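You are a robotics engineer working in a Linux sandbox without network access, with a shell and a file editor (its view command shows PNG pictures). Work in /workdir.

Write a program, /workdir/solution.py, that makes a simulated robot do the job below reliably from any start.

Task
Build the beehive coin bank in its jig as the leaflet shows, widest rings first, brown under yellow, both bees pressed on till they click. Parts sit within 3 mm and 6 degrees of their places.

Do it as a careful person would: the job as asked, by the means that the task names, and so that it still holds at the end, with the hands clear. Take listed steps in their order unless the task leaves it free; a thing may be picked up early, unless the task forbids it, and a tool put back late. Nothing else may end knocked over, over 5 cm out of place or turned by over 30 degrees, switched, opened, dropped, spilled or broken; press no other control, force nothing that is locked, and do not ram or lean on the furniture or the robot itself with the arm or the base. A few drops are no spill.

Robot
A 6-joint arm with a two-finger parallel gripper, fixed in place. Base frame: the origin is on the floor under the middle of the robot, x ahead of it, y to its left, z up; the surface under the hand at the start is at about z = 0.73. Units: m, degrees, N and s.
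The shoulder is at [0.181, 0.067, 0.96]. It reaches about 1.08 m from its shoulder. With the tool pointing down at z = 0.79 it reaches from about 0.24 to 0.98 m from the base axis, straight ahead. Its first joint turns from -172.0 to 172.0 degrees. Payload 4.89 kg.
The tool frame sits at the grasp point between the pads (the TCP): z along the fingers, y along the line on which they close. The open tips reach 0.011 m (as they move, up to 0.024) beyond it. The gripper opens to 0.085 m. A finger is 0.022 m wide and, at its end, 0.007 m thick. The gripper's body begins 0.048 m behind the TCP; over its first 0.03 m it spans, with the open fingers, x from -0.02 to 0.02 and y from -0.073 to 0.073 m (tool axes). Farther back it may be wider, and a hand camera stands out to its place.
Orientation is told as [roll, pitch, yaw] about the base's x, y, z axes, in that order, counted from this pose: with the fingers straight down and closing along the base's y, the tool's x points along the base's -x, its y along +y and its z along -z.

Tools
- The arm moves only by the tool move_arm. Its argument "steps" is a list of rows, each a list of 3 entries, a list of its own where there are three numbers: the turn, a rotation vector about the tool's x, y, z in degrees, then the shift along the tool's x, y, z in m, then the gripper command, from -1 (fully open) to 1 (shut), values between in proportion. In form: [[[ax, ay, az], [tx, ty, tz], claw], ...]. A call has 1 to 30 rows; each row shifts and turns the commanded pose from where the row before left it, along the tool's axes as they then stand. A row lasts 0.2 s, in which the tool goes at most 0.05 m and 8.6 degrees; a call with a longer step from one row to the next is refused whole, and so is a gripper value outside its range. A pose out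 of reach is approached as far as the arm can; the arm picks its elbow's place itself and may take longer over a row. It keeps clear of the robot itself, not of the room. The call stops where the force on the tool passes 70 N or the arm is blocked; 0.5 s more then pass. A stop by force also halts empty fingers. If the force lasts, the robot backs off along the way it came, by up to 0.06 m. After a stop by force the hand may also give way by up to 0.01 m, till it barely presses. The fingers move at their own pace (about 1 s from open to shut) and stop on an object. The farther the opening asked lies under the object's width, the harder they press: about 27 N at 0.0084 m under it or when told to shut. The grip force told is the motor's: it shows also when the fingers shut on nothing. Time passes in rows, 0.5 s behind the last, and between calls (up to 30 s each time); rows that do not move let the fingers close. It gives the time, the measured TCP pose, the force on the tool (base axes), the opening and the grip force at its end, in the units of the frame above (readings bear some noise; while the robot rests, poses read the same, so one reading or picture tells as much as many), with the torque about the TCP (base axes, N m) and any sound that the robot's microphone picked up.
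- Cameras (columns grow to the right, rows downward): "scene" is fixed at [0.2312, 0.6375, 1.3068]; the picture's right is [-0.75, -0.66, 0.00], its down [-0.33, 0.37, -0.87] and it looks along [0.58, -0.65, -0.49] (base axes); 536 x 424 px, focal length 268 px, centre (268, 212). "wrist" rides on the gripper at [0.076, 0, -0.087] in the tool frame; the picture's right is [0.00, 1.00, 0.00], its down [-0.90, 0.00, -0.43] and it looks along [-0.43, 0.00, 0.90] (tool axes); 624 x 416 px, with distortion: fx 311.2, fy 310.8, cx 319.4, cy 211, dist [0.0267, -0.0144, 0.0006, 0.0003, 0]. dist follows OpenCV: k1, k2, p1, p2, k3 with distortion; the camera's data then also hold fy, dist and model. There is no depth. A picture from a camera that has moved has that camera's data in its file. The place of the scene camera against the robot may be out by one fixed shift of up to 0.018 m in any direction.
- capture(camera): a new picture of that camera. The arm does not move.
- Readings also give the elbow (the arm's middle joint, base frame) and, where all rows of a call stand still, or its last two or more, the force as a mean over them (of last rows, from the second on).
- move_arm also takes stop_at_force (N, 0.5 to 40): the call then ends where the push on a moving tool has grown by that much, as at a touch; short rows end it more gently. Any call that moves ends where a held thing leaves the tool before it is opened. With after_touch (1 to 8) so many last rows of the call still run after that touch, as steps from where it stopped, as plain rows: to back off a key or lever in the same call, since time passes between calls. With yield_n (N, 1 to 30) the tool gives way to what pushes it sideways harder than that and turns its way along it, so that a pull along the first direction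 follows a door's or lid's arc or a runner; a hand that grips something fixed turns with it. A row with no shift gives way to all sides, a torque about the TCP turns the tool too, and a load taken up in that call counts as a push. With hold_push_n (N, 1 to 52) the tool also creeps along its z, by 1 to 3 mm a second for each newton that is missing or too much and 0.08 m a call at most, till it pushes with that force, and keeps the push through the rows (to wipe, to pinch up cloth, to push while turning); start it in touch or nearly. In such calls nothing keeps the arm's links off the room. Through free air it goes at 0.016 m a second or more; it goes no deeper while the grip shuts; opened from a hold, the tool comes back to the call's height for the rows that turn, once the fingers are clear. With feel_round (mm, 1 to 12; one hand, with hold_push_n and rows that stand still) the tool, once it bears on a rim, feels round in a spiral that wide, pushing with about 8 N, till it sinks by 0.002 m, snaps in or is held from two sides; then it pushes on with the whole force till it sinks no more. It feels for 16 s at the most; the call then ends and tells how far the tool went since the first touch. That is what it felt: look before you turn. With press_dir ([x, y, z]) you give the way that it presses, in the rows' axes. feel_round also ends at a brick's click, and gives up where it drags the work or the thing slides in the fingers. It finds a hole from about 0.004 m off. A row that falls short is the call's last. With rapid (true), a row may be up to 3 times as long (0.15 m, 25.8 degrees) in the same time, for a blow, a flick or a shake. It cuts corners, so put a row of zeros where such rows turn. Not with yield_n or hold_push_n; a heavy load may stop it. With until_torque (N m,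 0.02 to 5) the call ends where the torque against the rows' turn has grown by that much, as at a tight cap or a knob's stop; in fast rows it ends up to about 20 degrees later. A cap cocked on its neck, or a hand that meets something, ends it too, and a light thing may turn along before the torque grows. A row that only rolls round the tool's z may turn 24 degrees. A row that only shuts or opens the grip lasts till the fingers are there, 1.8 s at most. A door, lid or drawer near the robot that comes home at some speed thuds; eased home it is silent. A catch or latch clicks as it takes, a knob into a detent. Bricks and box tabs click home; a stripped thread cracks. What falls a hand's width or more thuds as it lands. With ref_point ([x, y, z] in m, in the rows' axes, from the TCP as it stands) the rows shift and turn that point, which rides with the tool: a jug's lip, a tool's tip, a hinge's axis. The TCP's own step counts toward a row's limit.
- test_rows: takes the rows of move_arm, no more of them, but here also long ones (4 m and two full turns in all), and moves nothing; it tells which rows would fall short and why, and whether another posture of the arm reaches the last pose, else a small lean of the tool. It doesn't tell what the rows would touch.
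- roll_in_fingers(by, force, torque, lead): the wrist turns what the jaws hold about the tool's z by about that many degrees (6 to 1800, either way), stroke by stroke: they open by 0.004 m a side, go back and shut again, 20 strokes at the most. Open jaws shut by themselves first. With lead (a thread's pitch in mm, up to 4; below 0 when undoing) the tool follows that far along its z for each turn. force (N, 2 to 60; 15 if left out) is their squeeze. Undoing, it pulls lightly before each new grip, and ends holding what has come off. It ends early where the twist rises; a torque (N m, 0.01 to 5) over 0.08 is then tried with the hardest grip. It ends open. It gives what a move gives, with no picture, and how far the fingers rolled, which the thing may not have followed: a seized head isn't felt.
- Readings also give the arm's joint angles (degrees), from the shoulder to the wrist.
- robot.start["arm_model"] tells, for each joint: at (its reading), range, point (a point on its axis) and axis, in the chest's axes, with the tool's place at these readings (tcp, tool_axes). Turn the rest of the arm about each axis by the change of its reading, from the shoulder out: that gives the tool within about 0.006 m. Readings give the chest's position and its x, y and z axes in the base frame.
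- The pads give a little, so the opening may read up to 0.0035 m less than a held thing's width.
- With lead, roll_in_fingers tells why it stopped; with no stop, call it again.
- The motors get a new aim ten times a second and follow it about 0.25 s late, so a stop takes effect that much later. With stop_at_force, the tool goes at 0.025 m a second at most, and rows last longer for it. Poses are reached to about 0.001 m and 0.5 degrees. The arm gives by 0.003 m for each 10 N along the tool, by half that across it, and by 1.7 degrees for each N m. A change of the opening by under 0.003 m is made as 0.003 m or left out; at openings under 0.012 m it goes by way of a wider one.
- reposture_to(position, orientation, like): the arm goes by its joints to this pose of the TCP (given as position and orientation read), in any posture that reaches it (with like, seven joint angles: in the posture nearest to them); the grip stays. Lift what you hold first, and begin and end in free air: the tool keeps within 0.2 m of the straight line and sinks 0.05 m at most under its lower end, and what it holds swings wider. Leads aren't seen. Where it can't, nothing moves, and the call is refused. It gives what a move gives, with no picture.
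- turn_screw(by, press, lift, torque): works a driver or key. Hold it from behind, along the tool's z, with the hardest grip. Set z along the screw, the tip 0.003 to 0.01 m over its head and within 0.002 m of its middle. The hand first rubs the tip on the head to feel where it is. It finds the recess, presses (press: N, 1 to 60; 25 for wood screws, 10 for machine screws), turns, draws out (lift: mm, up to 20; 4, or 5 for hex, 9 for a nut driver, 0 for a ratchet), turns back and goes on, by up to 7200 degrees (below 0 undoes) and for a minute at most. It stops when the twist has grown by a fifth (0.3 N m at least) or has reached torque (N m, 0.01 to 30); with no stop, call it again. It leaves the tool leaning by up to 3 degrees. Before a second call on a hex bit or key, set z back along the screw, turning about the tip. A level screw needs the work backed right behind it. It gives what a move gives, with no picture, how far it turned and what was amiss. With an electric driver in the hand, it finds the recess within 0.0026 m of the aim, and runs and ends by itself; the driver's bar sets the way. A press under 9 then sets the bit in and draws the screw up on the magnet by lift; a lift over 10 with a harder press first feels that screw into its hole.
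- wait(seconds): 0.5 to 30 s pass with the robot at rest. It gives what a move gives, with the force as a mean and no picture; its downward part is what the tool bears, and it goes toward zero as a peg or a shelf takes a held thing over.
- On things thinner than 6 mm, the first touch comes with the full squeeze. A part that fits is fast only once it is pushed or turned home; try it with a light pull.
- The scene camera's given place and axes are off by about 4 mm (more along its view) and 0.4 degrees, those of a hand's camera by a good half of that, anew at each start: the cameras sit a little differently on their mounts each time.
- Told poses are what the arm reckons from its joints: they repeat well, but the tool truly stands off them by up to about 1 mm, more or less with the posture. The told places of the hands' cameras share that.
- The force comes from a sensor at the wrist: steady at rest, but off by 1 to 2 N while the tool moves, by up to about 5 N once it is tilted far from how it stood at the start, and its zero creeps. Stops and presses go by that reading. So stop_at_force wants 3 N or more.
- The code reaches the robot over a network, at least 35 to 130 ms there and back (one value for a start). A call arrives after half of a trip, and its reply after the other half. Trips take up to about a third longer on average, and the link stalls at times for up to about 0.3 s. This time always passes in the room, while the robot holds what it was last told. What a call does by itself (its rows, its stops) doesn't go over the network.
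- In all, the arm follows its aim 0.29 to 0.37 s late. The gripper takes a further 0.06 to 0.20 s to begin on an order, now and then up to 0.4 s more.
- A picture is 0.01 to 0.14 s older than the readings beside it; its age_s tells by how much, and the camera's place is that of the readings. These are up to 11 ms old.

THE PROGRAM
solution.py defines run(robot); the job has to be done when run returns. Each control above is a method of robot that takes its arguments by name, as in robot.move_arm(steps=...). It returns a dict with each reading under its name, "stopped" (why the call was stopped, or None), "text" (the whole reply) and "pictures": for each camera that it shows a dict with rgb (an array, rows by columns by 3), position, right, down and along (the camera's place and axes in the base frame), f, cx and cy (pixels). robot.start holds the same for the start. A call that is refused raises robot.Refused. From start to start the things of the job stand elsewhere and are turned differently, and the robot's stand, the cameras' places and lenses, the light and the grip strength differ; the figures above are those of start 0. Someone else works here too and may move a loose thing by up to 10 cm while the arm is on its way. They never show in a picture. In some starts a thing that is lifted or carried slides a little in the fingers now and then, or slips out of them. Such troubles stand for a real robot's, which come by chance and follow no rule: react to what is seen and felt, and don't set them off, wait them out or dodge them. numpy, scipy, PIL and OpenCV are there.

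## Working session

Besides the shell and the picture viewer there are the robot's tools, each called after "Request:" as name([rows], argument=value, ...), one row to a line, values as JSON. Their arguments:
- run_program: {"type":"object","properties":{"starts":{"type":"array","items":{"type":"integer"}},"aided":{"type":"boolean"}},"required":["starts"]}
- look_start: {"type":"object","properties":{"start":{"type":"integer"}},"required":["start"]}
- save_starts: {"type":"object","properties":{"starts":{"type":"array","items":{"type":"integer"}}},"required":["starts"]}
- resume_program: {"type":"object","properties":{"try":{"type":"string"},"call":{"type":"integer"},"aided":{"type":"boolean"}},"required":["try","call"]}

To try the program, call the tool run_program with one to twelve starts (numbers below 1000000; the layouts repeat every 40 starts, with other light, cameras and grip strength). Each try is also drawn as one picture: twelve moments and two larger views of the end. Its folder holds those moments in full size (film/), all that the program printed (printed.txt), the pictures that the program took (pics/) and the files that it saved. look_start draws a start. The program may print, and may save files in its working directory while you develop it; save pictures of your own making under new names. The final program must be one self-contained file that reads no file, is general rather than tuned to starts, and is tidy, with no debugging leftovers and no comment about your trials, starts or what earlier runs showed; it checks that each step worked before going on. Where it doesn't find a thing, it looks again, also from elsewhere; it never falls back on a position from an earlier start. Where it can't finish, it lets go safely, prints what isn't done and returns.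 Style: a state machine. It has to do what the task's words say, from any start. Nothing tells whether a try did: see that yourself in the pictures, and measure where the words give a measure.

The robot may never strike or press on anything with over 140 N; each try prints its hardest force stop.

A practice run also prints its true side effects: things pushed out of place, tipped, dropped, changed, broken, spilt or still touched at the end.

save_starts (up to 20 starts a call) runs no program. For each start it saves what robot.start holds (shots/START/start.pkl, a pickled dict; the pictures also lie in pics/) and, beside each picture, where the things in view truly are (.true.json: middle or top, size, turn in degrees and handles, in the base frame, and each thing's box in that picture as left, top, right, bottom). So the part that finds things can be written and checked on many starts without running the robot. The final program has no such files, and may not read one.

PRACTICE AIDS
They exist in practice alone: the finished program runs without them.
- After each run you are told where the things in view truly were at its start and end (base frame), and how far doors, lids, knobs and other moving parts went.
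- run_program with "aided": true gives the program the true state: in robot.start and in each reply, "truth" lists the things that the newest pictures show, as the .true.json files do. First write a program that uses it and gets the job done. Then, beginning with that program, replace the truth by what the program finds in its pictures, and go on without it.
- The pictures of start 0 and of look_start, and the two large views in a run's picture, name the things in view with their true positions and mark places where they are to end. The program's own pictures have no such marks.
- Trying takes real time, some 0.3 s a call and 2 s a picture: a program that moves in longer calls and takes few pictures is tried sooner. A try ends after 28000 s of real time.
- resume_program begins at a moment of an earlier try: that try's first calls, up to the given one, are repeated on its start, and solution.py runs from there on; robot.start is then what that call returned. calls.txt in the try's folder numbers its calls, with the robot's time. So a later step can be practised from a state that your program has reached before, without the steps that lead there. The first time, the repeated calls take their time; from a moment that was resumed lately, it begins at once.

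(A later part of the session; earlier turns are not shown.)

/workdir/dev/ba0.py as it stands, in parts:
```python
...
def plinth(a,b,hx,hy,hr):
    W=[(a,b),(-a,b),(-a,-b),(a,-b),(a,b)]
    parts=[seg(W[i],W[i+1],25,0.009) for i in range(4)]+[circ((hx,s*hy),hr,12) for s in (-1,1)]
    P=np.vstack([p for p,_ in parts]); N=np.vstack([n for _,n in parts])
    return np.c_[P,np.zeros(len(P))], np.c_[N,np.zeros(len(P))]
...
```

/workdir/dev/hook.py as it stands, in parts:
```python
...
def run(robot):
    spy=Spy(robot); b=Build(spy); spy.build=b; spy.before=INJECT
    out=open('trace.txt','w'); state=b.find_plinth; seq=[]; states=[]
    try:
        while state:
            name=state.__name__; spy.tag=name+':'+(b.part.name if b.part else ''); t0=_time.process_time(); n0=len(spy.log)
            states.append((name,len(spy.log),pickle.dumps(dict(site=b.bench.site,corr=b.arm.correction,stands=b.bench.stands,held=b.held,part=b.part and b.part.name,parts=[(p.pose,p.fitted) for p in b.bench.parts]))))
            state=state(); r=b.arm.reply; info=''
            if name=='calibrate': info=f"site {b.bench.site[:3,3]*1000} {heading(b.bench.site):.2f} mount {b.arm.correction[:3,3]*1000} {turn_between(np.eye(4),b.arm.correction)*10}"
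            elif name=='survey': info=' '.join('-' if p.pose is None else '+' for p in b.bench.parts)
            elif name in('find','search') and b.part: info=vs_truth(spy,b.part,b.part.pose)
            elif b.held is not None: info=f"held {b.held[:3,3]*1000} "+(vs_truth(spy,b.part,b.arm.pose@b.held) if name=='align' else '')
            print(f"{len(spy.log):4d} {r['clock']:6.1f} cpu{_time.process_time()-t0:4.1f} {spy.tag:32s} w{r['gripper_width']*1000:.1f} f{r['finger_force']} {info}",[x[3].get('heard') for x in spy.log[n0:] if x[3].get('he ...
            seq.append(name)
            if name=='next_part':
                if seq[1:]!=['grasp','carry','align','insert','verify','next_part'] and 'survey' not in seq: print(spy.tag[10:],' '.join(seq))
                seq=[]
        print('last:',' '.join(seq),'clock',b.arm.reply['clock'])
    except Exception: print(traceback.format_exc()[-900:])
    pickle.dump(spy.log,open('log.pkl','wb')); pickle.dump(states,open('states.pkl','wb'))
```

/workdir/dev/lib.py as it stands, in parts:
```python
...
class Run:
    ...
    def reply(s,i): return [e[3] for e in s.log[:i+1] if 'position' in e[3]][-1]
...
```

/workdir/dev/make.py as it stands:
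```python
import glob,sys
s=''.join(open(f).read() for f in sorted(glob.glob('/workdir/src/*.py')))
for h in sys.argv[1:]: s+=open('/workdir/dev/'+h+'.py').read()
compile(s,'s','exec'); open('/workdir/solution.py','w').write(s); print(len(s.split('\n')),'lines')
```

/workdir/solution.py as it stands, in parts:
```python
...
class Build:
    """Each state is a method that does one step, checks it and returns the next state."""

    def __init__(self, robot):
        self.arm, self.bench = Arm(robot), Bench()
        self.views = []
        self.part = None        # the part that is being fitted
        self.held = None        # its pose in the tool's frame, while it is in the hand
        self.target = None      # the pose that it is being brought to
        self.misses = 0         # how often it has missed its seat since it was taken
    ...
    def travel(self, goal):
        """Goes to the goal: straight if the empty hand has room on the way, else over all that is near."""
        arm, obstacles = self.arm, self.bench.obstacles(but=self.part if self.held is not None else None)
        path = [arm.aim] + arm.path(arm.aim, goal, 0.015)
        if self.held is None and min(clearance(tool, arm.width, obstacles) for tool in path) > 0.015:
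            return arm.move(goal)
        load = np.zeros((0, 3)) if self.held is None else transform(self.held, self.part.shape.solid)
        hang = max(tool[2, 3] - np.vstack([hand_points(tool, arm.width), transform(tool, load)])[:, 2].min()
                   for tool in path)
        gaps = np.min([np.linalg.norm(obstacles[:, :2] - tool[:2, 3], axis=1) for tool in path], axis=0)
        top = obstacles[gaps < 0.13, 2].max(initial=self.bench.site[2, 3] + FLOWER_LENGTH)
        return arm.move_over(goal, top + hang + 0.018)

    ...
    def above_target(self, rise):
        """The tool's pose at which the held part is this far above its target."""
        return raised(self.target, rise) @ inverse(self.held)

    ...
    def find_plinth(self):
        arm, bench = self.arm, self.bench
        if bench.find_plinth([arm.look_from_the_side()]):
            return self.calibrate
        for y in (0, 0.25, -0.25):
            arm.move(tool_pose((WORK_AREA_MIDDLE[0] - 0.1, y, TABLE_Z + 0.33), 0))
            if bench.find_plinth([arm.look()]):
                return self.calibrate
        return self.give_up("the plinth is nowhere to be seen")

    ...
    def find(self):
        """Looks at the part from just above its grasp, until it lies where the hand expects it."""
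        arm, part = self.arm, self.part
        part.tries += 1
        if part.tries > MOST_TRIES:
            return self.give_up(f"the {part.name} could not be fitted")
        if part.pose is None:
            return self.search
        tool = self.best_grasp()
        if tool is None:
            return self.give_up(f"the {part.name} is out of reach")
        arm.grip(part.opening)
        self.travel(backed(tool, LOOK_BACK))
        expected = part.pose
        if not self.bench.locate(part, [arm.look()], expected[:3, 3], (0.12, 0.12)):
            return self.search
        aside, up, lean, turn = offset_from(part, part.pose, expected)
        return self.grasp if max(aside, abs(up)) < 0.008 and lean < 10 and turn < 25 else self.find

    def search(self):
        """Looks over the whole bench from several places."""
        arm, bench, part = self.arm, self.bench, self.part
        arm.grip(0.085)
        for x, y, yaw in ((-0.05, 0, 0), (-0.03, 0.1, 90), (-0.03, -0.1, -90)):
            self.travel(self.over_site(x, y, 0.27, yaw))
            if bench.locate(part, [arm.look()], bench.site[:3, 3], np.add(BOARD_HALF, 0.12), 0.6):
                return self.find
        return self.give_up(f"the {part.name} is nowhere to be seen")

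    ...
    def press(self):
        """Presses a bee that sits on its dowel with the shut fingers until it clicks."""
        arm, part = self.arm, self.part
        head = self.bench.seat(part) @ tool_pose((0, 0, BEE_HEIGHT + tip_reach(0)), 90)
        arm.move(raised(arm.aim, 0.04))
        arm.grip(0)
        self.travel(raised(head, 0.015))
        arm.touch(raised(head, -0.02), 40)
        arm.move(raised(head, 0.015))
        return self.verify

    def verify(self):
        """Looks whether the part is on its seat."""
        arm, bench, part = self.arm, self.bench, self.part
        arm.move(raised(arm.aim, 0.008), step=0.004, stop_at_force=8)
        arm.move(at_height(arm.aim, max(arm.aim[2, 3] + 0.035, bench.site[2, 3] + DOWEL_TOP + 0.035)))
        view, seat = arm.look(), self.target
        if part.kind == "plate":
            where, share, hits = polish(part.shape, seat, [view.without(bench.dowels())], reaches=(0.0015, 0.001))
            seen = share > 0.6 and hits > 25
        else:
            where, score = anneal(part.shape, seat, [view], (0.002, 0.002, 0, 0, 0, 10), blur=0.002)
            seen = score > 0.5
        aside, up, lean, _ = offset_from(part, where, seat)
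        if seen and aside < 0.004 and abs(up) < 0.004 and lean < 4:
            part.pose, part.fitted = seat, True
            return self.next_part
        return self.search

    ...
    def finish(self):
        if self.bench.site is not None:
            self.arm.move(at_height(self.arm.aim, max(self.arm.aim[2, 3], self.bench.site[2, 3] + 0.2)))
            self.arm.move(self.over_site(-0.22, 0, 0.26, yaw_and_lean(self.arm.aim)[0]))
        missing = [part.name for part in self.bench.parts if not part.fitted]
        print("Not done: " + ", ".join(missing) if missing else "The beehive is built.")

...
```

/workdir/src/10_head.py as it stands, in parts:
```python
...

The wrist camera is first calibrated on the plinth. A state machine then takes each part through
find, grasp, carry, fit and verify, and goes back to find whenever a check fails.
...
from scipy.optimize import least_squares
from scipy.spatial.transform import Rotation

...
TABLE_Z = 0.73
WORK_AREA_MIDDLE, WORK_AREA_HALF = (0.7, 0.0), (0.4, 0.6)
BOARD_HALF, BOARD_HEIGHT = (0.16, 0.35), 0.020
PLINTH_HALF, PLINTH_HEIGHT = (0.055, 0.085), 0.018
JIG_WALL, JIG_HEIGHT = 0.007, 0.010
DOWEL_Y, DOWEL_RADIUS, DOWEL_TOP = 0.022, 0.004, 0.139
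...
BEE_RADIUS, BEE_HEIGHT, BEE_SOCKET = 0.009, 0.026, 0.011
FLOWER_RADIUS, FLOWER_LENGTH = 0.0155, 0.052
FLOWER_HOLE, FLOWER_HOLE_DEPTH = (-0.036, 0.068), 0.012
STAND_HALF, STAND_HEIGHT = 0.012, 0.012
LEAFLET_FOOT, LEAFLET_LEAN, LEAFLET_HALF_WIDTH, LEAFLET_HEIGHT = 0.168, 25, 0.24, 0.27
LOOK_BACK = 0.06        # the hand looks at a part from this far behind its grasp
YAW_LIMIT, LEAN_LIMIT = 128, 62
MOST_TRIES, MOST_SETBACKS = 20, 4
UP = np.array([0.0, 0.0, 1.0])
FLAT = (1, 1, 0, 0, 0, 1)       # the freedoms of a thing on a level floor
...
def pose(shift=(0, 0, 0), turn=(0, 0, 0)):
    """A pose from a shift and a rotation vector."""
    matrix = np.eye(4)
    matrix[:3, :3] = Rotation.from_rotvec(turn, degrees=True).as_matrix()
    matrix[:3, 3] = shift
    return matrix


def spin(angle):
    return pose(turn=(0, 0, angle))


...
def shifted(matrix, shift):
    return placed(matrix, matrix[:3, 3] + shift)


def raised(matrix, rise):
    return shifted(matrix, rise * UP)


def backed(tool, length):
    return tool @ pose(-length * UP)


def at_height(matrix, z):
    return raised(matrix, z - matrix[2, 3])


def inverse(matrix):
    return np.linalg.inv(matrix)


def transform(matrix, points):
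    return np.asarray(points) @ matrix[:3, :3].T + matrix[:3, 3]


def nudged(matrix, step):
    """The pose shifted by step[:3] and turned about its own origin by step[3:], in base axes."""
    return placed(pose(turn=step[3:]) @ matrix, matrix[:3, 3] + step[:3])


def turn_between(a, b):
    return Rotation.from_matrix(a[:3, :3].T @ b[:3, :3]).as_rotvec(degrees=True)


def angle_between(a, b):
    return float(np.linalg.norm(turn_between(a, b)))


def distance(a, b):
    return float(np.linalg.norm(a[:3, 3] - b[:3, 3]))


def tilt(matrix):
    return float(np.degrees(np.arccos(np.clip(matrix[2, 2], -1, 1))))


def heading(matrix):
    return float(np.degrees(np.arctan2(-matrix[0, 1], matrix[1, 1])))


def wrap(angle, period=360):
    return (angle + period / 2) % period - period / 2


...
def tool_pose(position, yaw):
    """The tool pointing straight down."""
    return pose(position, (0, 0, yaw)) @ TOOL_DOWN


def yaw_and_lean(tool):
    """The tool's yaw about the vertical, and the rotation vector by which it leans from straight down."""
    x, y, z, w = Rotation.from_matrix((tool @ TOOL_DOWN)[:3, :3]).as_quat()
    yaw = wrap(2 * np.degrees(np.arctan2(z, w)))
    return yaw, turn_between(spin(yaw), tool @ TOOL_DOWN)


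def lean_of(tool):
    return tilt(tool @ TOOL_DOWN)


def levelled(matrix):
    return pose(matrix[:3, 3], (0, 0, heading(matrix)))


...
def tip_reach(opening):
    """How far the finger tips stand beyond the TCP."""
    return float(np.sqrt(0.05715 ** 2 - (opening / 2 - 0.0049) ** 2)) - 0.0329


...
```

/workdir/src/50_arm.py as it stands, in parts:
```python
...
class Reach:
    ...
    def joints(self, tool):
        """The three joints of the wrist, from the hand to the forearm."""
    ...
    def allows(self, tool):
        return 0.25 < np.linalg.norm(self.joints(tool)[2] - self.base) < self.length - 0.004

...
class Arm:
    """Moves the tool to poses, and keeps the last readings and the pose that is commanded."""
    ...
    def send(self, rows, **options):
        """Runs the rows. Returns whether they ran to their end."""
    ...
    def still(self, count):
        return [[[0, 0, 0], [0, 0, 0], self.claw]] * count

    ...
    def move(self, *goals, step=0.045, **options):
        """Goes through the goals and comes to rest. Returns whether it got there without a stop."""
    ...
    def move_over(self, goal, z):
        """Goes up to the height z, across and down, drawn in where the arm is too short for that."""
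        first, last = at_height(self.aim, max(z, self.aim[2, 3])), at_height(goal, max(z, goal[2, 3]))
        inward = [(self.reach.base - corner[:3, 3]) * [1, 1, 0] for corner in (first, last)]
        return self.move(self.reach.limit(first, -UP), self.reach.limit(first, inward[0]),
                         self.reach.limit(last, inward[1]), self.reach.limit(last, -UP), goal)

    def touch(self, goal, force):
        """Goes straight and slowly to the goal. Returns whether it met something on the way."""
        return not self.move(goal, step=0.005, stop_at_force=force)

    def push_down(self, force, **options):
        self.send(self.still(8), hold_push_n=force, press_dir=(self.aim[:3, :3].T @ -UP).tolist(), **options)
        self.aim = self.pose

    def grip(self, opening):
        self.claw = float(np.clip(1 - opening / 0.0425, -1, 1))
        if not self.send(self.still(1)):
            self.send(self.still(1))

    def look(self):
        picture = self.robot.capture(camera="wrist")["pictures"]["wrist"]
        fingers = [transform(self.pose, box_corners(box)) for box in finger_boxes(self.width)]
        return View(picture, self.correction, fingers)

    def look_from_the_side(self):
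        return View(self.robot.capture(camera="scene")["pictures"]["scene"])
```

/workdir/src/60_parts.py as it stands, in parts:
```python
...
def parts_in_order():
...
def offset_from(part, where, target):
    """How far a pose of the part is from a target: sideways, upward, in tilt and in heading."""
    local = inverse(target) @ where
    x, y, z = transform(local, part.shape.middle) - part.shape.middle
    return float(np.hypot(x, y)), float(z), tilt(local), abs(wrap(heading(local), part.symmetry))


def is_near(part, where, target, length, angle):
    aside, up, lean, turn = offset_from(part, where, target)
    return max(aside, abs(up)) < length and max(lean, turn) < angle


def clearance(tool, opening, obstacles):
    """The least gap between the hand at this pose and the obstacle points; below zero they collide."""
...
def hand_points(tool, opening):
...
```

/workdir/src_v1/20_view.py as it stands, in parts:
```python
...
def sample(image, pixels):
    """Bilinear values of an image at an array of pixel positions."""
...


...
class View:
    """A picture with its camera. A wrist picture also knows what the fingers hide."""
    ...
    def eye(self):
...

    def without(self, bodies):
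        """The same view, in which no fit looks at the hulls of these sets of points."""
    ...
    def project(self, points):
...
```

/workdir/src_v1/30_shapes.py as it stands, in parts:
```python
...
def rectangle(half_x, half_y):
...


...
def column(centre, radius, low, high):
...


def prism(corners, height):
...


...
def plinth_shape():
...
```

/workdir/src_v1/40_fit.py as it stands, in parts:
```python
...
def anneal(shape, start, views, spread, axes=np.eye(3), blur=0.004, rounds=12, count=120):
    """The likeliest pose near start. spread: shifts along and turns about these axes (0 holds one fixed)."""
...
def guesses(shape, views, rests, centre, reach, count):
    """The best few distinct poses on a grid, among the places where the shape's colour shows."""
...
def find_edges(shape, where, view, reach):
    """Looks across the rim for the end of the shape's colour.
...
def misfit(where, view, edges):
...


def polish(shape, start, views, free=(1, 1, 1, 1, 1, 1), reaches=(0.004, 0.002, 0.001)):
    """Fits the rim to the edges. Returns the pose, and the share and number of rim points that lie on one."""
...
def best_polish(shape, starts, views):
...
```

```bash
cd /workdir && cat > src/70_bench.py <<'E'


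# ---------------------------------------------------------------- what is known of the bench

def softened(errors, scale):
    """Errors whose squares grow only slowly beyond the scale, so that stray edges weigh little."""
    return np.sign(errors) * scale * np.sqrt(np.log1p((errors / scale) ** 2))


def calibrate(shape, site, correction, views, height_known):
    """Fits the wrist camera's mount and the plinth's pose to the plinth's edges in several views.

    Returns both, and whether the result can be trusted.
    """
    scale = np.array([0.001, 0.001, 0.001, 1, 1, 1])
    free = np.array([1, 1, 0 if height_known else 1, 0, 0, 1])
    told = np.r_[correction[:3, 3], turn_between(np.eye(4), correction)] / scale
    for reach in (0.012, 0.006, 0.003, 0.0015):
        views = [View(view.picture, correction, view.fingers) for view in views]
        edges = [find_edges(shape, site, view, reach) for view in views]

        def residuals(values):
            mount, where = nudged(np.eye(4), values[:6] * scale), nudged(site, values[6:] * scale * free)
            for view in views:
                view.camera = view.told @ mount
            errors = np.concatenate([misfit(where, view, e) for view, e in zip(views, edges)])
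            return np.r_[softened(errors, max(0.4, 250 * reach)), values[:6] * [0.2, 0.2, 0.2, 1, 1, 1], 0.01 * values[6:]]

        fit = least_squares(residuals, np.r_[told, np.zeros(6)])
        told = fit.x[:6]
        correction, site = nudged(np.eye(4), told * scale), nudged(site, fit.x[6:] * scale * free)
    share = (abs(fit.fun[:-12]) < 0.55).sum() / max(sum(e[3] for e in edges), 1)
    return correction, site, share > 0.6 and np.linalg.norm(correction[:3, 3]) < 0.015


class Bench:
    """Where the plinth (the site) and the parts are, and what stands in the hand's way."""

    def __init__(self):
        self.plinth = plinth_shape()
        self.parts = parts_in_order()
        self.site = None
        self.stands = []

    def seat(self, part):
        return self.site @ part.seat

    def floor(self, point):
        on_board = (abs(transform(inverse(self.site), point)[:2]) < BOARD_HALF).all()
        return self.site[2, 3] - (0 if on_board else BOARD_HEIGHT)

    def dowels(self):
        return [transform(self.site, column((0, side * DOWEL_Y), DOWEL_RADIUS, PLINTH_HEIGHT, DOWEL_TOP))
                for side in (-1, 1)]

    def hive(self):
        """The dowels and the parts that are fitted, as separate bodies."""
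        return self.dowels() + [part.solid for part in self.parts if part.fitted]

    def leaflet(self):
        z, y = np.mgrid[-BOARD_HEIGHT:LEAFLET_HEIGHT:0.008, -LEAFLET_HALF_WIDTH:LEAFLET_HALF_WIDTH:0.008].reshape(2, -1)
        return transform(self.site, np.c_[LEAFLET_FOOT + z * np.tan(np.radians(LEAFLET_LEAN)), y, z])

    def obstacles(self, but=None):
        """Points on all that stands on the board."""
        jig = prism(rectangle(*np.add(PLINTH_HALF, JIG_WALL)), JIG_HEIGHT)
        stand = prism(rectangle(STAND_HALF, STAND_HALF), STAND_HEIGHT)
        return np.vstack([transform(self.site, np.vstack([self.plinth.solid, jig])), *self.dowels(),
                          *[transform(where, stand) for where in self.stands],
                          *[part.solid for part in self.parts if part is not but and part.pose is not None]])

    def spare_places(self):
        """Poses on the board beside the plinth, with their x pointing away from it."""
        return [self.site @ pose((x, side * y, 0), (0, 0, side * 90))
                for x in (-0.09, -0.01) for y in (0.17, 0.25) for side in (-1, 1)]

    def find_plinth(self, views):
        rest = pose((TABLE_Z + BOARD_HEIGHT) * UP)
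        fits = [anneal(self.plinth, guess, views, (0.006, 0.006, 0, 0, 0, 6), blur=0.006)
                for guess in guesses(self.plinth, views, [rest], WORK_AREA_MIDDLE, WORK_AREA_HALF, 2)]
        where, score = max(fits, key=lambda fit: fit[1], default=(None, 0))
        if score > 0.45:
            self.site = pose(where[:3, 3], (0, 0, wrap(heading(where), 180)))
        return score > 0.45

    def turn_to_holes(self, views):
        """Of the plinth's two ways round, takes the one that has the flowers' holes on dark spots."""
        holes = [(FLOWER_HOLE[0], side * FLOWER_HOLE[1], PLINTH_HEIGHT) for side in (-1, 1)]
        self.site = min((self.site, self.site @ spin(180)), key=lambda site: sum(
            sample(view.image, view.project(transform(site, holes))).sum() for view in views))

    def follow_plinth(self, view, hidden):
        """Notes how far the plinth has slid within its jig."""
        where, share, hits = polish(self.plinth, self.site, [view.without(self.hive() + [hidden])], FLAT, (0.002, 0.001))
        if share > 0.7 and hits > 20 and distance(where, self.site) < 0.003:
            self.site = where

    def recognise(self, part, guess, views):
        """Fits the part from a guess. Returns its pose and how sure that is, where 1 is sure enough."""
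        shape = part.shape
        if part.kind != "plate":
            where, score = anneal(shape, guess, views, (0.002, 0.002, 0, 0, 0, 20), blur=0.002)
            if part.kind == "flower":
                where = polish(shape, where, views, FLAT, (0.002, 0.001))[0]
            return where, score / 0.52
        rough, _ = anneal(shape, guess, views, (0.004, 0.004, 0.004, 4, 4, 6))
        where, share, hits = best_polish(shape, [rough @ spin(turn) for turn in (0, 60, -60)], views)
        floor = self.floor(where[:3, 3])
        if tilt(where) < 2.5 and abs(where[2, 3] - floor) < 0.003:
            where = polish(shape, at_height(levelled(where), floor), views, FLAT, (0.002, 0.001))[0]
        return where, min(share / 0.72, hits / 40) * (where[2, 3] > floor - 0.006)

    def locate(self, part, views, centre, reach, least=1.0):
        """Looks for a loose part round the centre. Notes its pose and returns whether it was found."""
        hidden, taken = self.dowels(), list(part.ruled_out)
        if part.kind == "bee":
            known = [other for other in self.parts if other is not part and other.pose is not None]
            hidden += [other.solid for other in known if other.fitted or other.shape.colour == "yellow"]
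            taken += [other.pose for other in known if other.kind == "bee"]
        views = [view.without(hidden) for view in views]
        rests = [raised(part.shape.rests[0], self.site[2, 3])]
        fits = []
        for guess in guesses(part.shape, views, rests, centre, reach, 5):
            where, sureness = self.recognise(part, guess, views)
            if sureness >= least and all(distance(where, other) > 0.01 for other in taken):
                fits.append((sureness, where))
                if sureness > 1.25:
                    break
        if fits:
            part.pose = max(fits, key=lambda fit: fit[0])[1]
        return bool(fits)

    def on_seat(self, part, view):
        """The part's pose if the picture shows it on or in its seat, else None."""
        shape, seat = part.shape, self.seat(part)
        if part.kind == "plate":
            where, share, hits = polish(shape, seat, [view.without(self.dowels())], reaches=(0.0015, 0.001))
            return seat if share > 0.6 and hits > 25 and is_near(part, where, seat, 0.004, 4) else None
        where, score = anneal(shape, seat, [view], (0.003, 0.003, 0, 0, 0, 10), blur=0.002)
        if part.kind == "bee":
            return seat if score > 0.5 and distance(where, seat) < 0.004 else None
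        rise = polish(shape, where, [view], (1, 1, 1, 0, 0, 1), (0.002, 0.001))[0][2, 3] - seat[2, 3]
        where = polish(shape, where, [view], FLAT, (0.002, 0.001))[0]
        return where if score > 0.6 and rise < 0.005 and distance(where, seat) < 0.011 else None
E
cat > src/80_build.py <<'E'


# ---------------------------------------------------------------- the state machine

class Build:
    """Each state is a method that does one step, checks it and returns the next state."""

    def __init__(self, robot):
        self.arm, self.bench = Arm(robot), Bench()
        self.views = []
        self.calibrations = 0
        self.part = None        # the part that is being fitted
        self.way = None         # the way that is chosen for it, and the grasp of that way
        self.grip = None
        self.held = None        # its pose in the tool's frame, while it is in the hand
        self.target = None      # the pose that it is being brought to
        self.setbacks = 0       # stops and misses since it was taken
        self.trouble = None     # why the job is given up

    def run(self):
        state = self.find_plinth
        while state:
            try:
                state = state()
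            except self.arm.robot.Refused as refusal:
                state = None if self.trouble else self.give_up(f"a call was refused ({refusal})")
        missing = [part.name for part in self.bench.parts if not part.fitted]
        print(f"Not done, as {self.trouble}: {', '.join(missing)}." if missing else "The beehive is built.")

    # ------------------------------------------------------------ planning

    def over_site(self, x, y, z, yaw):
        return tool_pose(self.bench.site[:3, 3] + (x, y, z), yaw)

    def room(self, tool, opening, obstacles):
        """The gap that hand and wrist keep at this pose, as far as it matters; far below zero if out of reach."""
        reach = self.arm.reach
        if abs(yaw_and_lean(tool)[0]) > YAW_LIMIT or lean_of(tool) > LEAN_LIMIT or not reach.allows(tool):
            return -1.0
        wrist = min(np.linalg.norm(obstacles - joint, axis=1).min() for joint in reach.joints(tool)) - 0.07
        return min(clearance(tool, opening, obstacles), wrist, 0.006)

    def grasp_pose(self, grasp):
        """The tool's pose for this grasp, with the fingers clear of the floor."""
        tool = self.part.pose @ grasp.tool
        lowest = hand_points(tool, grasp.width)[:, 2].min()
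        return raised(tool, max(self.bench.floor(tool[:3, 3]) + 0.0015 - lowest, 0))

    def choose_grasp(self):
        """Picks the most direct way that leaves the hand room. Returns the tool's pose, or None."""
        part, bench = self.part, self.bench
        obstacles, options = np.vstack([bench.obstacles(but=part), bench.leaflet()]), []
        for rank, way in enumerate(part.ways):
            for index, grasp in enumerate(way.grasps):
                tool = self.grasp_pose(grasp)
                room = min(self.room(backed(tool, back), grasp.opening, obstacles) for back in (0, 0.03, LOOK_BACK))
                if room > -0.003 and distance(tool, part.pose @ grasp.tool) < 0.009:
                    cost = (0.005 * rank + 0.002 * grasp.failures + 1e-4 * index + 2e-5 * lean_of(tool)
                            + 1e-5 * abs(yaw_and_lean(tool)[0] - 90) + 0.01 * (tool - part.pose)[0, 3])
                    options.append((room - cost, tool, way, grasp))
        _, tool, self.way, self.grip = max(options, key=lambda option: option[0], default=(0, None, None, None))
        return tool

    def choose_target(self):
        """Of the poses that the chosen way may bring the part to, picks the one that leaves most room."""
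        part, bench = self.part, self.bench
        obstacles, yaw_now = bench.obstacles(but=part), yaw_and_lean(self.arm.aim)[0]

        def merit(target):
            tool = target @ inverse(self.held)
            return (self.room(tool, self.grip.width, obstacles) - 2e-5 * lean_of(tool)
                    - 1e-5 * abs(yaw_and_lean(tool)[0] - yaw_now))

        if self.way.rest is None:
            place, step = bench.seat(part), part.symmetry
        else:
            def space(place):
                return min(np.linalg.norm(obstacles - place[:3, 3], axis=1).min(), 0.1) - 0.01 * distance(place, part.pose)

            place, step = max(bench.spare_places(), key=space) @ self.way.rest, 30
        self.target = max((place @ spin(turn) for turn in range(0, 360, step)), key=merit)

    def above_target(self, rise):
        """The tool's pose at which the held part is this far above its target."""
        return raised(self.target, rise) @ inverse(self.held)

    def rise(self):
        return (self.arm.pose @ self.held)[2, 3] - self.target[2, 3]

    # ------------------------------------------------------------ moves and looks

    def travel(self, goal):
        """Goes to the goal: straight if the empty hand has room on the way, else over all that is near."""
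        arm, obstacles = self.arm, self.bench.obstacles(but=self.part if self.held is not None else None)
        path = [arm.aim] + arm.path(arm.aim, goal, 0.015)
        if self.held is None and min(clearance(tool, arm.width, obstacles) for tool in path) > 0.015:
            return arm.move(goal)
        load = np.zeros((0, 3)) if self.held is None else transform(self.held, self.part.shape.solid)
        hang = max(tool[2, 3] - np.vstack([hand_points(tool, arm.width), transform(tool, load)])[:, 2].min()
                   for tool in path)
        gaps = np.min([np.linalg.norm(obstacles[:, :2] - tool[:2, 3], axis=1) for tool in path], axis=0)
        top = obstacles[gaps < 0.13, 2].max(initial=self.bench.site[2, 3] + FLOWER_LENGTH)
        return arm.move_over(goal, top + hang + 0.018)

    def lift_clear(self):
        """Lifts the part gently until it is above all that stands close by. Returns whether nothing held it."""
        solid = transform(self.arm.pose @ self.held, self.part.shape.solid)
        obstacles = self.bench.obstacles(but=self.part)
        close = cKDTree(solid[:, :2]).query(obstacles[:, :2])[0] < 0.005
        rise = obstacles[close, 2].max(initial=0) - solid[:, 2].min() + 0.004
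        return rise < 0 or not self.arm.touch(raised(self.arm.aim, rise), 10)

    def measure(self):
        """Looks how the part lies in the hand. Returns the view if the part is there, else None."""
        arm, shape = self.arm, self.part.shape
        view, expected = arm.look(), arm.pose @ self.held
        if self.part.kind == "plate":
            rough, _ = anneal(shape, expected, [view], (0.002, 0.001, 0.004, 1, 4, 1), arm.pose[:3, :3], 0.002)
            where, share, hits = best_polish(shape, [expected, raised(expected, -0.005), rough], [view])
            seen = share > 0.7 and hits > 30
        else:
            where, score = anneal(shape, expected, [view], (0, 0, 0.004, 0, 0, 0), blur=0.002)
            seen = score > 0.45
        if seen:
            self.held = inverse(arm.pose) @ where
        return view if seen else None

    def let_go(self):
        """Opens the fingers a little and draws them up off the part."""
        arm = self.arm
        arm.grip(min(self.grip.width + 0.010, 0.085))
        self.part.pose, self.held = arm.pose @ self.held, None
        arm.move(raised(arm.aim, 0.008), step=0.004, stop_at_force=8)
        arm.move(raised(arm.aim, 0.035))

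    # ------------------------------------------------------------ states: getting to know the bench

    def find_plinth(self):
        arm, bench = self.arm, self.bench
        if self.calibrations == 0 and bench.find_plinth([arm.look_from_the_side()]):
            return self.calibrate
        for y in (0, 0.25, -0.25):
            arm.move_over(tool_pose((WORK_AREA_MIDDLE[0] - 0.1, y, TABLE_Z + 0.33), 0), TABLE_Z + 0.3)
            if bench.find_plinth([arm.look()]):
                return self.calibrate
        return self.give_up("the plinth is nowhere to be seen")

    def calibrate(self):
        """Looks at the plinth from several sides."""
        arm, bench = self.arm, self.bench
        self.calibrations += 1
        if self.calibrations > 3:
            return self.give_up("the plinth could not be measured")
        arm.move(self.over_site(-0.05, 0, 0.29, 0))
        self.views = [arm.look()]
        if not bench.find_plinth(self.views):
            return self.find_plinth
        bench.site = polish(bench.plinth, bench.site, self.views, FLAT, (0.012, 0.005, 0.002))[0]
        for x, z, yaw in ((-0.03, 0.29, 90), (-0.03, 0.29, -90), (-0.075, 0.12, -90), (-0.075, 0.12, 90)):
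            if z < DOWEL_TOP and arm.claw < 1:
                arm.grip(0)
            arm.move(self.over_site(x, 0, z, yaw))
            self.views.append(arm.look())
        arm.correction, bench.site, trusted = calibrate(bench.plinth, bench.site, np.eye(4), self.views, False)
        return self.feel_height if trusted else self.find_plinth

    def feel_height(self):
        """Touches the plinth, whose height the pictures cannot tell from the camera's."""
        arm, bench = self.arm, self.bench
        spot = bench.site @ tool_pose((0.010 - PLINTH_HALF[0], 0, PLINTH_HEIGHT + tip_reach(0)), 90)
        back = arm.aim
        arm.move(at_height(spot, back[2, 3]))
        touched = arm.touch(raised(spot, 0.015), 6) or arm.touch(raised(spot, -0.012), 4)
        error = arm.pose[2, 3] - spot[2, 3]
        arm.move(raised(spot, 0.14))
        if not touched or abs(error) > 0.012:
            return self.find_plinth
        arm.correction, bench.site, _ = calibrate(bench.plinth, raised(bench.site, error), arm.correction, self.views, True)
        self.views = [View(view.picture, arm.correction, view.fingers) for view in self.views[:3]]
        bench.turn_to_holes(self.views)
        return self.survey

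    def survey(self):
        bench = self.bench
        for part in bench.parts:
            if bench.locate(part, self.views, bench.site[:3, 3], BOARD_HALF, 0.6) and part.kind == "flower":
                bench.stands.append(part.pose)
        return self.next_part

    # ------------------------------------------------------------ states: one part after the other

    def next_part(self):
        self.part = next((part for part in self.bench.parts if not part.fitted), None)
        return self.find if self.part else self.inspect

    def find(self):
        """Looks at the part from just behind its grasp, until it lies where the hand expects it."""
        arm, part = self.arm, self.part
        part.tries += 1
        if part.tries > MOST_TRIES:
            return self.give_up(f"the {part.name} could not be fitted")
        tool = None if part.pose is None else self.choose_grasp()
        if tool is None:
            return self.search
        arm.grip(self.grip.opening)
        self.travel(backed(tool, LOOK_BACK))
        expected = part.pose
        if not self.bench.locate(part, [arm.look()], expected[:3, 3], (0.12, 0.12)):
            return self.search
        return self.grasp if is_near(part, part.pose, expected, 0.008, 20) else self.find

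    def search(self):
        """Looks over the whole bench from several places."""
        arm, bench, part = self.arm, self.bench, self.part
        arm.grip(0.085)
        for x, y, yaw in ((-0.05, 0, 0), (-0.03, 0.1, 90), (-0.03, -0.1, -90)):
            self.travel(self.over_site(x, y, 0.27, yaw))
            if bench.locate(part, [arm.look()], bench.site[:3, 3], np.add(BOARD_HALF, 0.12), 0.6):
                return self.find
        return self.give_up(f"the {part.name} is nowhere to be seen")

    def grasp(self):
        """Brings the fingers round the part, looks whether it is still there, and closes them."""
        arm, part = self.arm, self.part
        tool = self.choose_grasp()
        if tool is None or angle_between(arm.aim, tool) > 30 or distance(arm.aim, tool) > LOOK_BACK + 0.02:
            return self.find
        arm.move(backed(tool, LOOK_BACK - 0.015))
        arm.touch(tool, 5)
        where, sureness = self.bench.recognise(part, part.pose, [arm.look().without(self.bench.dowels())])
        if distance(arm.pose, tool) < 0.004 and sureness > 0.8 and is_near(part, where, part.pose, 0.003, 20):
            arm.grip(self.grip.width - part.pinch)
            if part.kind == "flower" or arm.reply["finger_force"] > 5 and abs(arm.width - self.grip.width) < 0.004:
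                off = (inverse(arm.pose) @ tool)[:3, 3]
                self.held, self.setbacks = shifted(inverse(tool) @ part.pose, off * [1, 0, 1]), 0
                self.choose_target()
                return self.straighten if is_near(part, part.pose, self.bench.seat(part), 0.011, 180) else self.carry
            arm.grip(self.grip.opening)
        self.grip.failures += 1
        arm.move(backed(tool, LOOK_BACK))
        return self.find

    def carry(self):
        """Brings the part over its target."""
        if not self.lift_clear() or not self.travel(self.above_target(self.part.hover)):
            return self.recover
        return self.align if self.way.rest is None else self.lay_down

    def align(self):
        """Measures how the part lies in the hand and, where it matters, where the plinth stands now."""
        part, bench = self.part, self.bench
        view = self.measure()
        if not view:
            return self.recover
        if part.kind == "flower" or self.setbacks:
            on_plinth = inverse(bench.site) @ self.target
            bench.follow_plinth(view, transform(self.arm.pose @ self.held, part.shape.solid))
            self.target = bench.site @ on_plinth
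        return self.insert

    def insert(self):
        """Lowers the part on to its seat. A flower that misses its hole slides in the fingers unfelt."""
        arm, part, clicks = self.arm, self.part, self.arm.clicks
        arm.move(self.above_target(part.hover - 0.003))
        if part.kind == "flower":
            arm.touch(self.above_target(part.entry - 0.006), part.push)
            if not self.measure() or self.rise() > part.entry - 0.003:
                return self.recover
        if not arm.lost_hold:
            arm.touch(self.above_target(-0.002 - 0.0004 * part.push), part.push)
        if self.setbacks > 1 and self.rise() > part.entry - 0.005 and not arm.lost_hold:
            arm.push_down(part.push, feel_round=5)
        part.clicked = arm.clicks > clicks
        if arm.lost_hold or self.rise() > part.entry - 0.005 and not part.clicked:
            return self.recover
        self.let_go()
        return self.verify

    def straighten(self):
        """Sets a part upright that is already on or in its seat."""
        self.arm.touch(self.above_target(0), self.part.push)
        self.let_go()
        return self.verify

    def verify(self):
        """Looks whether the part is on its seat."""
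        arm, bench, part = self.arm, self.bench, self.part
        above = at_height(arm.aim, max(arm.aim[2, 3], bench.site[2, 3] + DOWEL_TOP + 0.035))
        arm.move(above, tool_pose(above[:3, 3], yaw_and_lean(above)[0]))
        where = bench.on_seat(part, arm.look())
        if where is None:
            return self.search
        part.pose = where
        if part.kind == "bee" and not part.clicked:
            return self.press
        part.fitted = is_near(part, where, bench.seat(part), 0.0025, 5)
        return self.next_part

    def press(self):
        """Presses a bee that sits on its dowel with the shut fingers until it clicks."""
        arm, part, clicks = self.arm, self.part, self.arm.clicks
        head = self.bench.seat(part) @ tool_pose((0, 0, BEE_HEIGHT + tip_reach(0)), 90)
        arm.grip(0)
        self.travel(raised(head, 0.018))
        arm.touch(raised(head, -0.02), 35)
        if arm.clicks == clicks:
            arm.push_down(50)
        part.clicked = arm.clicks > clicks or arm.pose[2, 3] < head[2, 3] + 0.001
        arm.move(raised(head, 0.018))
        part.tries += 1
        arm.grip(0.04)
        return self.verify if part.tries <= MOST_TRIES else self.give_up(f"the {part.name} does not click")

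    def recover(self):
        """After a stop or a miss: tries again if the part is still in the hand, else looks where it fell."""
        arm, part = self.arm, self.part
        self.setbacks += 1
        if part.kind == "flower":
            holding = self.measure()
        else:
            arm.send(arm.still(2))
            holding = arm.reply["finger_force"] > 5
        if not holding:
            self.let_go()
            return self.verify if is_near(part, part.pose, self.target, part.hover + 0.01, 180) else self.search
        if self.setbacks > MOST_SETBACKS:
            self.grip.failures += 1
            return self.put_back
        if offset_from(part, arm.pose @ self.held, self.target)[0] > 0.01 or self.way.rest is not None:
            return self.carry
        return self.align if not arm.touch(self.above_target(part.hover), 10) else self.recover

    def put_back(self):
        """Brings the part back to where it was taken."""
        self.target = self.part.pose
        self.lift_clear()
        self.travel(self.above_target(self.part.hover if self.part.kind == "flower" else 0.02))
        return self.lay_down

    def lay_down(self):
        self.arm.move(self.above_target(0.02))
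        self.arm.touch(self.above_target(-0.002), 4)
        self.let_go()
        return self.finish if self.trouble else self.find

    # ------------------------------------------------------------ states: the end

    def inspect(self):
        """Looks once more at the flowers, which sit loosely."""
        self.travel(self.over_site(-0.04, 0, DOWEL_TOP + 0.07, 90))
        view = self.arm.look()
        for part in self.bench.parts:
            where = self.bench.on_seat(part, view) if part.kind == "flower" else part.pose
            if where is None or not is_near(part, where, self.bench.seat(part), 0.0035, 6):
                self.part, part.fitted = part, False
                return self.find
        return self.finish

    def give_up(self, reason):
        self.trouble = reason
        return self.finish if self.held is None else self.put_back

    def finish(self):
        """Takes the hand clear of the work."""
        arm = self.arm
        if self.bench.site is not None:
            arm.move_over(self.over_site(-0.22, 0, 0.26, yaw_and_lean(arm.aim)[0]), self.bench.site[2, 3] + 0.22)


def run(robot):
    Build(robot).run()
E
sed -i 's/^from scipy.spatial.transform import Rotation/from scipy.spatial import cKDTree\nfrom scipy.spatial.transform import Rotation/' src/10_head.py
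python3 - <<'E'
s=open('/workdir/dev/hook.py').read()
s=s.replace("print('last:',' '.join(seq),'clock',b.arm.reply['clock'])","print('last:',' '.join(seq),b.trouble,[p.name for p in b.bench.parts if not p.fitted][:1])")
s=s.replace("if name=='calibrate': info","if name in('calibrate','feel_height'): info")
open('/workdir/dev/hook.py','w').write(s)
E
cat > /tmp/t.py <<'E'
exec(open('/workdir/dev/lib.py').read())
for d in sorted(glob.glob('/workdir/runs/013_*')):
    R=Run(d); views=[R.view(i,np.eye(4)) for i in R.find('calibrate')]; b=Bench(); b.find_plinth(views[:1])
    b.site=polish(b.plinth,b.site,views[:1],FLAT,(0.012,0.005,0.002))[0]; t0=time.time()
    c,s,ok=calibrate(b.plinth,b.site,np.eye(4),views,False); b.site=s
    old=R.states[2][2]
    c2,s2,ok2=calibrate(b.plinth,at_height(s,old['site'][2,3]),c,views,True); b.site=s2
    b.turn_to_holes([View(v.picture,c2,v.fingers) for v in views[:3]])
    print(d[-7:],ok,ok2,s[:3,3]*1000,c[:3,3]*1000,'|',(s2-old['site'])[:3,3]*1000,(c2-old['corr'])[:3,3]*1000,round(heading(b.site),1),round(time.time()-t0,1))
E
python3 /tmp/t.py
```

```text
start10 True True [739.04 -50.06 749.04] [-0.93 -1.26 -0.59] | [ 0.   -0.04  0.  ] [ 0.03  0.06 -0.06] -0.3 1.7
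start12 True True [740.08  50.65 754.75] [1.86 0.18 1.12] | [-0.01  0.05  0.  ] [-0.11  0.06  0.05] 0.1 1.6
start15 True True [690.    49.52 751.96] [-0.05  1.26  0.34] | [0.   0.01 0.  ] [-0.01  0.   -0.  ] -0.3 1.6
start16 True True [839.14  50.23 746.56] [-1.06  1.77  0.76] | [-0.01  0.03  0.  ] [-0.02 -0.09  0.11] -0.0 1.7
start17 True True [740.79  50.88 750.47] [0.32 1.51 0.69] | [-0. -0.  0.] [ 0.01 -0.01  0.02] 0.4 1.7
start18 True True [790.43   0.41 744.96] [-0.33 -0.89 -0.18] | [-0.   -0.06  0.  ] [0.06 0.   0.  ] 0.1 1.7
start19 True True [789.3   -0.34 750.01] [-1.55  0.28  0.38] | [-0.   -0.01  0.  ] [ 0.01 -0.   -0.01] -0.1 1.7
start20 True True [740.42 -49.05 744.95] [ 0.41 -2.09 -0.84] | [-0.   -0.02  0.  ] [0.03 0.02 0.  ] 0.2 1.6
start21 True True [739.61  50.75 744.27] [ 2.2  -0.37 -0.36] | [ 0.01 -0.05  0.  ] [ 0.16 -0.47 -0.09] -0.1 1.6
start22 True True [740.59  51.01 750.97] [-0.05  1.73  0.43] | [ 0.   -0.01  0.  ] [ 0.01 -0.02  0.  ] 0.3 1.6
start23 True True [789.16  -1.35 745.  ] [-0.78 -2.32  0.04] | [-7.56 -0.36  0.  ] [   0.34   59.41 -111.26] 0.3 1.9
start24 True True [689.69 -49.38 748.75] [ 1.43 -0.04  0.83] | [-5.3  -0.79  0.  ] [  1.76  38.01 -68.45] 0.3 1.8
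```

```bash
cd /workdir && python3 - <<'E'
def sub(f,a,b):
    s=open(f).read(); assert s.count(a)==1,(f,a,s.count(a)); open(f,'w').write(s.replace(a,b))
sub('src/80_build.py','arm.touch(raised(spot, 0.015), 6) or arm.touch(raised(spot, -0.012), 4)','arm.touch(raised(spot, 0.015), 6) or arm.touch(raised(spot, -0.02), 4)')
sub('src/80_build.py','abs(error) > 0.012','abs(error) > 0.016')
E
python3 dev/make.py hook
```

```text
1338 lines
```

Request:
run_program(starts=[12,21,22,23], aided=true)

```text
start 12: the program ran to its end; ended at 368 s after 233 calls; force stops 0; side effects: none; picture: runs/017_start12/film.png
truly, at the start (base frame, m): widest brown ring middle [0.785, -0.233, 0.756], turned -90.0 degrees; widest yellow ring middle [0.785, 0.333, 0.756], turned -90.0 degrees; wide brown ring middle [0.848, 0.222, 0.756], turned -90.0 degrees; wide yellow ring middle [0.848, -0.122, 0.756], turned -90.0 degrees; narrow brown ring middle [0.7, -0.122, 0.756], turned -90.0 degrees; narrow yellow ring middle [0.7, 0.222, 0.756], turned -90.0 degrees; narrowest brown ring middle [0.64, 0.333, 0.756], turned -90.0 degrees; narrowest yellow ring middle [0.64, -0.233, 0.756], turned -90.0 degrees; slotted hive roof middle [0.622, 0.05, 0.756], turned -90.0 degrees; pink card flower middle [0.855, 0.005, 0.776], turned -90.0 degrees; blue card flower middle [0.855, 0.095, 0.776], turned -90.0 degrees; bee cap middle [0.622, 0.132, 0.763], turned -90.0 degrees; bee cap middle [0.622, -0.032, 0.763], turned -90.0 degrees
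truly, at the end (base frame, m): widest brown ring middle [0.741, 0.049, 0.774], turned -90.0 degrees; widest yellow ring middle [0.74, 0.05, 0.786], turned -90.0 degrees; wide brown ring middle [0.74, 0.049, 0.798], turned -90.0 degrees; wide yellow ring middle [0.74, 0.05, 0.81], turned -90.0 degrees; narrow brown ring middle [0.74, 0.049, 0.822], turned -90.0 degrees; narrow yellow ring middle [0.74, 0.05, 0.834], turned -90.0 degrees; narrowest brown ring middle [0.74, 0.05, 0.846], turned -90.0 degrees; narrowest yellow ring middle [0.74, 0.05, 0.858], turned -90.0 degrees; slotted hive roof middle [0.74, 0.05, 0.87], turned -90.0 degrees; pink card flower middle [0.704, 0.118, 0.782], turned -90.0 degrees; blue card flower middle [0.704, -0.018, 0.782], turned -90.0 degrees; bee cap middle [0.74, 0.072, 0.891], turned -90.0 degrees; bee cap middle [0.74, 0.028, 0.891], turned -89.0 degrees; hive plinth middle [0.74, 0.05, 0.82], turned -90.0 degrees; beehive board middle [0.74, 0.05, 0.747], turned -90.0 degrees
last: inspect finish None []

start 21: the program ran to its end; ended at 400 s after 243 calls; force stops 0; side effects: none; picture: runs/017_start21/film.png
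truly, at the start (base frame, m): widest brown ring middle [0.785, -0.233, 0.756], turned -90.0 degrees; widest yellow ring middle [0.785, 0.333, 0.756], turned -90.0 degrees; wide brown ring middle [0.848, 0.222, 0.756], turned -90.0 degrees; wide yellow ring middle [0.848, -0.122, 0.756], turned -90.0 degrees; narrow brown ring middle [0.7, -0.122, 0.756], turned -90.0 degrees; narrow yellow ring middle [0.7, 0.222, 0.756], turned -90.0 degrees; narrowest brown ring middle [0.64, 0.333, 0.756], turned -90.0 degrees; narrowest yellow ring middle [0.64, -0.233, 0.756], turned -90.0 degrees; slotted hive roof middle [0.622, 0.05, 0.756], turned -90.0 degrees; pink card flower middle [0.855, 0.005, 0.776], turned -90.0 degrees; blue card flower middle [0.855, 0.095, 0.776], turned -90.0 degrees; bee cap middle [0.622, 0.132, 0.763], turned -90.0 degrees; bee cap middle [0.622, -0.032, 0.763], turned -90.0 degrees; hive plinth middle [0.74, 0.05, 0.82], turned -90.0 degrees; beehive board middle [0.74, 0.05, 0.747], turned -90.0 degrees
truly, at the end (base frame, m): widest brown ring middle [0.741, 0.049, 0.774], turned -90.0 degrees; widest yellow ring middle [0.74, 0.049, 0.786], turned -90.0 degrees; wide brown ring middle [0.74, 0.049, 0.798], turned -90.0 degrees; wide yellow ring middle [0.74, 0.049, 0.81], turned -90.0 degrees; narrow brown ring middle [0.74, 0.05, 0.822], turned -90.0 degrees; narrow yellow ring middle [0.74, 0.049, 0.834], turned -90.0 degrees; narrowest brown ring middle [0.74, 0.049, 0.846], turned -90.0 degrees; narrowest yellow ring middle [0.739, 0.049, 0.858], turned -90.0 degrees; slotted hive roof middle [0.74, 0.05, 0.87], turned -90.0 degrees; pink card flower middle [0.704, 0.117, 0.782], turned -90.0 degrees; blue card flower middle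 [0.703, -0.018, 0.782], turned -86.0 degrees; bee cap middle [0.74, 0.072, 0.891], turned -89.0 degrees; bee cap middle [0.74, 0.028, 0.891], turned -90.0 degrees; hive plinth middle [0.74, 0.05, 0.82], turned -90.0 degrees; beehive board middle [0.74, 0.05, 0.747], turned -90.0 degrees
widest brown ring find grasp find find grasp carry align insert verify next_part
last: inspect finish None []

start 22: the program ran to its end; ended at 383 s after 233 calls; force stops 0; side effects: none; picture: runs/017_start22/film.png
truly, at the start (base frame, m): widest brown ring middle [0.785, -0.233, 0.756], turned -90.0 degrees; widest yellow ring middle [0.785, 0.333, 0.756], turned -90.0 degrees; wide brown ring middle [0.848, 0.222, 0.756], turned -90.0 degrees; wide yellow ring middle [0.848, -0.122, 0.756], turned -90.0 degrees; narrow brown ring middle [0.7, -0.122, 0.756], turned -90.0 degrees; narrow yellow ring middle [0.7, 0.222, 0.756], turned -90.0 degrees; narrowest brown ring middle [0.64, 0.333, 0.756], turned -90.0 degrees; narrowest yellow ring middle [0.64, -0.233, 0.756], turned -90.0 degrees; slotted hive roof middle [0.622, 0.05, 0.756], turned -90.0 degrees; pink card flower middle [0.855, 0.005, 0.776], turned -90.0 degrees; blue card flower middle [0.855, 0.095, 0.776], turned -90.0 degrees; bee cap middle [0.622, 0.132, 0.763], turned -90.0 degrees; bee cap middle [0.622, -0.032, 0.763], turned -90.0 degrees
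truly, at the end (base frame, m): widest brown ring middle [0.74, 0.05, 0.774], turned -90.0 degrees; widest yellow ring middle [0.74, 0.049, 0.786], turned -90.0 degrees; wide brown ring middle [0.74, 0.051, 0.798], turned -90.0 degrees; wide yellow ring middle [0.74, 0.05, 0.81], turned -90.0 degrees; narrow brown ring middle [0.741, 0.05, 0.822], turned -90.0 degrees; narrow yellow ring middle [0.741, 0.049, 0.834], turned -90.0 degrees; narrowest brown ring middle [0.74, 0.05, 0.846], turned -90.0 degrees; narrowest yellow ring middle [0.74, 0.05, 0.858], turned -90.0 degrees; slotted hive roof middle [0.74, 0.051, 0.87], turned -89.0 degrees; pink card flower middle [0.704, 0.118, 0.782], turned -90.0 degrees; blue card flower middle [0.705, -0.018, 0.782], turned -90.0 degrees; bee cap middle [0.74, 0.072, 0.891], turned -90.0 degrees; bee cap middle [0.74, 0.028, 0.891], turned -90.0 degrees; hive plinth middle [0.74, 0.05, 0.82], turned -90.0 degrees; beehive board middle [0.74, 0.05, 0.747], turned -90.0 degrees
last: inspect finish None []

start 23: the program ran to its end; ended at 383 s after 236 calls; force stops 0; side effects: none; picture: runs/017_start23/film.png
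truly, at the start (base frame, m): widest brown ring middle [0.835, -0.283, 0.756], turned -90.0 degrees; widest yellow ring middle [0.835, 0.283, 0.756], turned -90.0 degrees; wide brown ring middle [0.898, 0.172, 0.756], turned -90.0 degrees; wide yellow ring middle [0.898, -0.172, 0.756], turned -90.0 degrees; narrow brown ring middle [0.75, -0.172, 0.756], turned -90.0 degrees; narrow yellow ring middle [0.75, 0.172, 0.756], turned -90.0 degrees; narrowest brown ring middle [0.69, 0.283, 0.756], turned -90.0 degrees; narrowest yellow ring middle [0.69, -0.283, 0.756], turned -90.0 degrees; slotted hive roof middle [0.672, 0.0, 0.756], turned -90.0 degrees; pink card flower middle [0.905, -0.045, 0.776], turned -90.0 degrees; blue card flower middle [0.905, 0.045, 0.776], turned -90.0 degrees; bee cap middle [0.672, 0.082, 0.763], turned -90.0 degrees; bee cap middle [0.672, -0.082, 0.763], turned -90.0 degrees
truly, at the end (base frame, m): widest brown ring middle [0.79, 0.0, 0.774], turned -90.0 degrees; widest yellow ring middle [0.79, 0.0, 0.786], turned -90.0 degrees; wide brown ring middle [0.79, 0.0, 0.798], turned -90.0 degrees; wide yellow ring middle [0.789, 0.0, 0.81], turned -90.0 degrees; narrow brown ring middle [0.789, 0.001, 0.822], turned -90.0 degrees; narrow yellow ring middle [0.79, 0.001, 0.834], turned -90.0 degrees; narrowest brown ring middle [0.789, 0.001, 0.846], turned -90.0 degrees; narrowest yellow ring middle [0.789, 0.001, 0.858], turned -90.0 degrees; slotted hive roof middle [0.79, 0.001, 0.87], turned -90.0 degrees; pink card flower middle [0.753, 0.068, 0.782], turned -90.0 degrees; blue card flower middle [0.753, -0.068, 0.782], turned -90.0 degrees; bee cap middle [0.79, 0.022, 0.891], turned -89.0 degrees; bee cap middle [0.79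, -0.022, 0.891], turned -89.0 degrees; hive plinth middle [0.79, 0.0, 0.82], turned -90.0 degrees; beehive board middle [0.79, 0.0, 0.747], turned -90.0 degrees
right bee find find grasp carry align insert verify next_part
last: inspect finish None []
```

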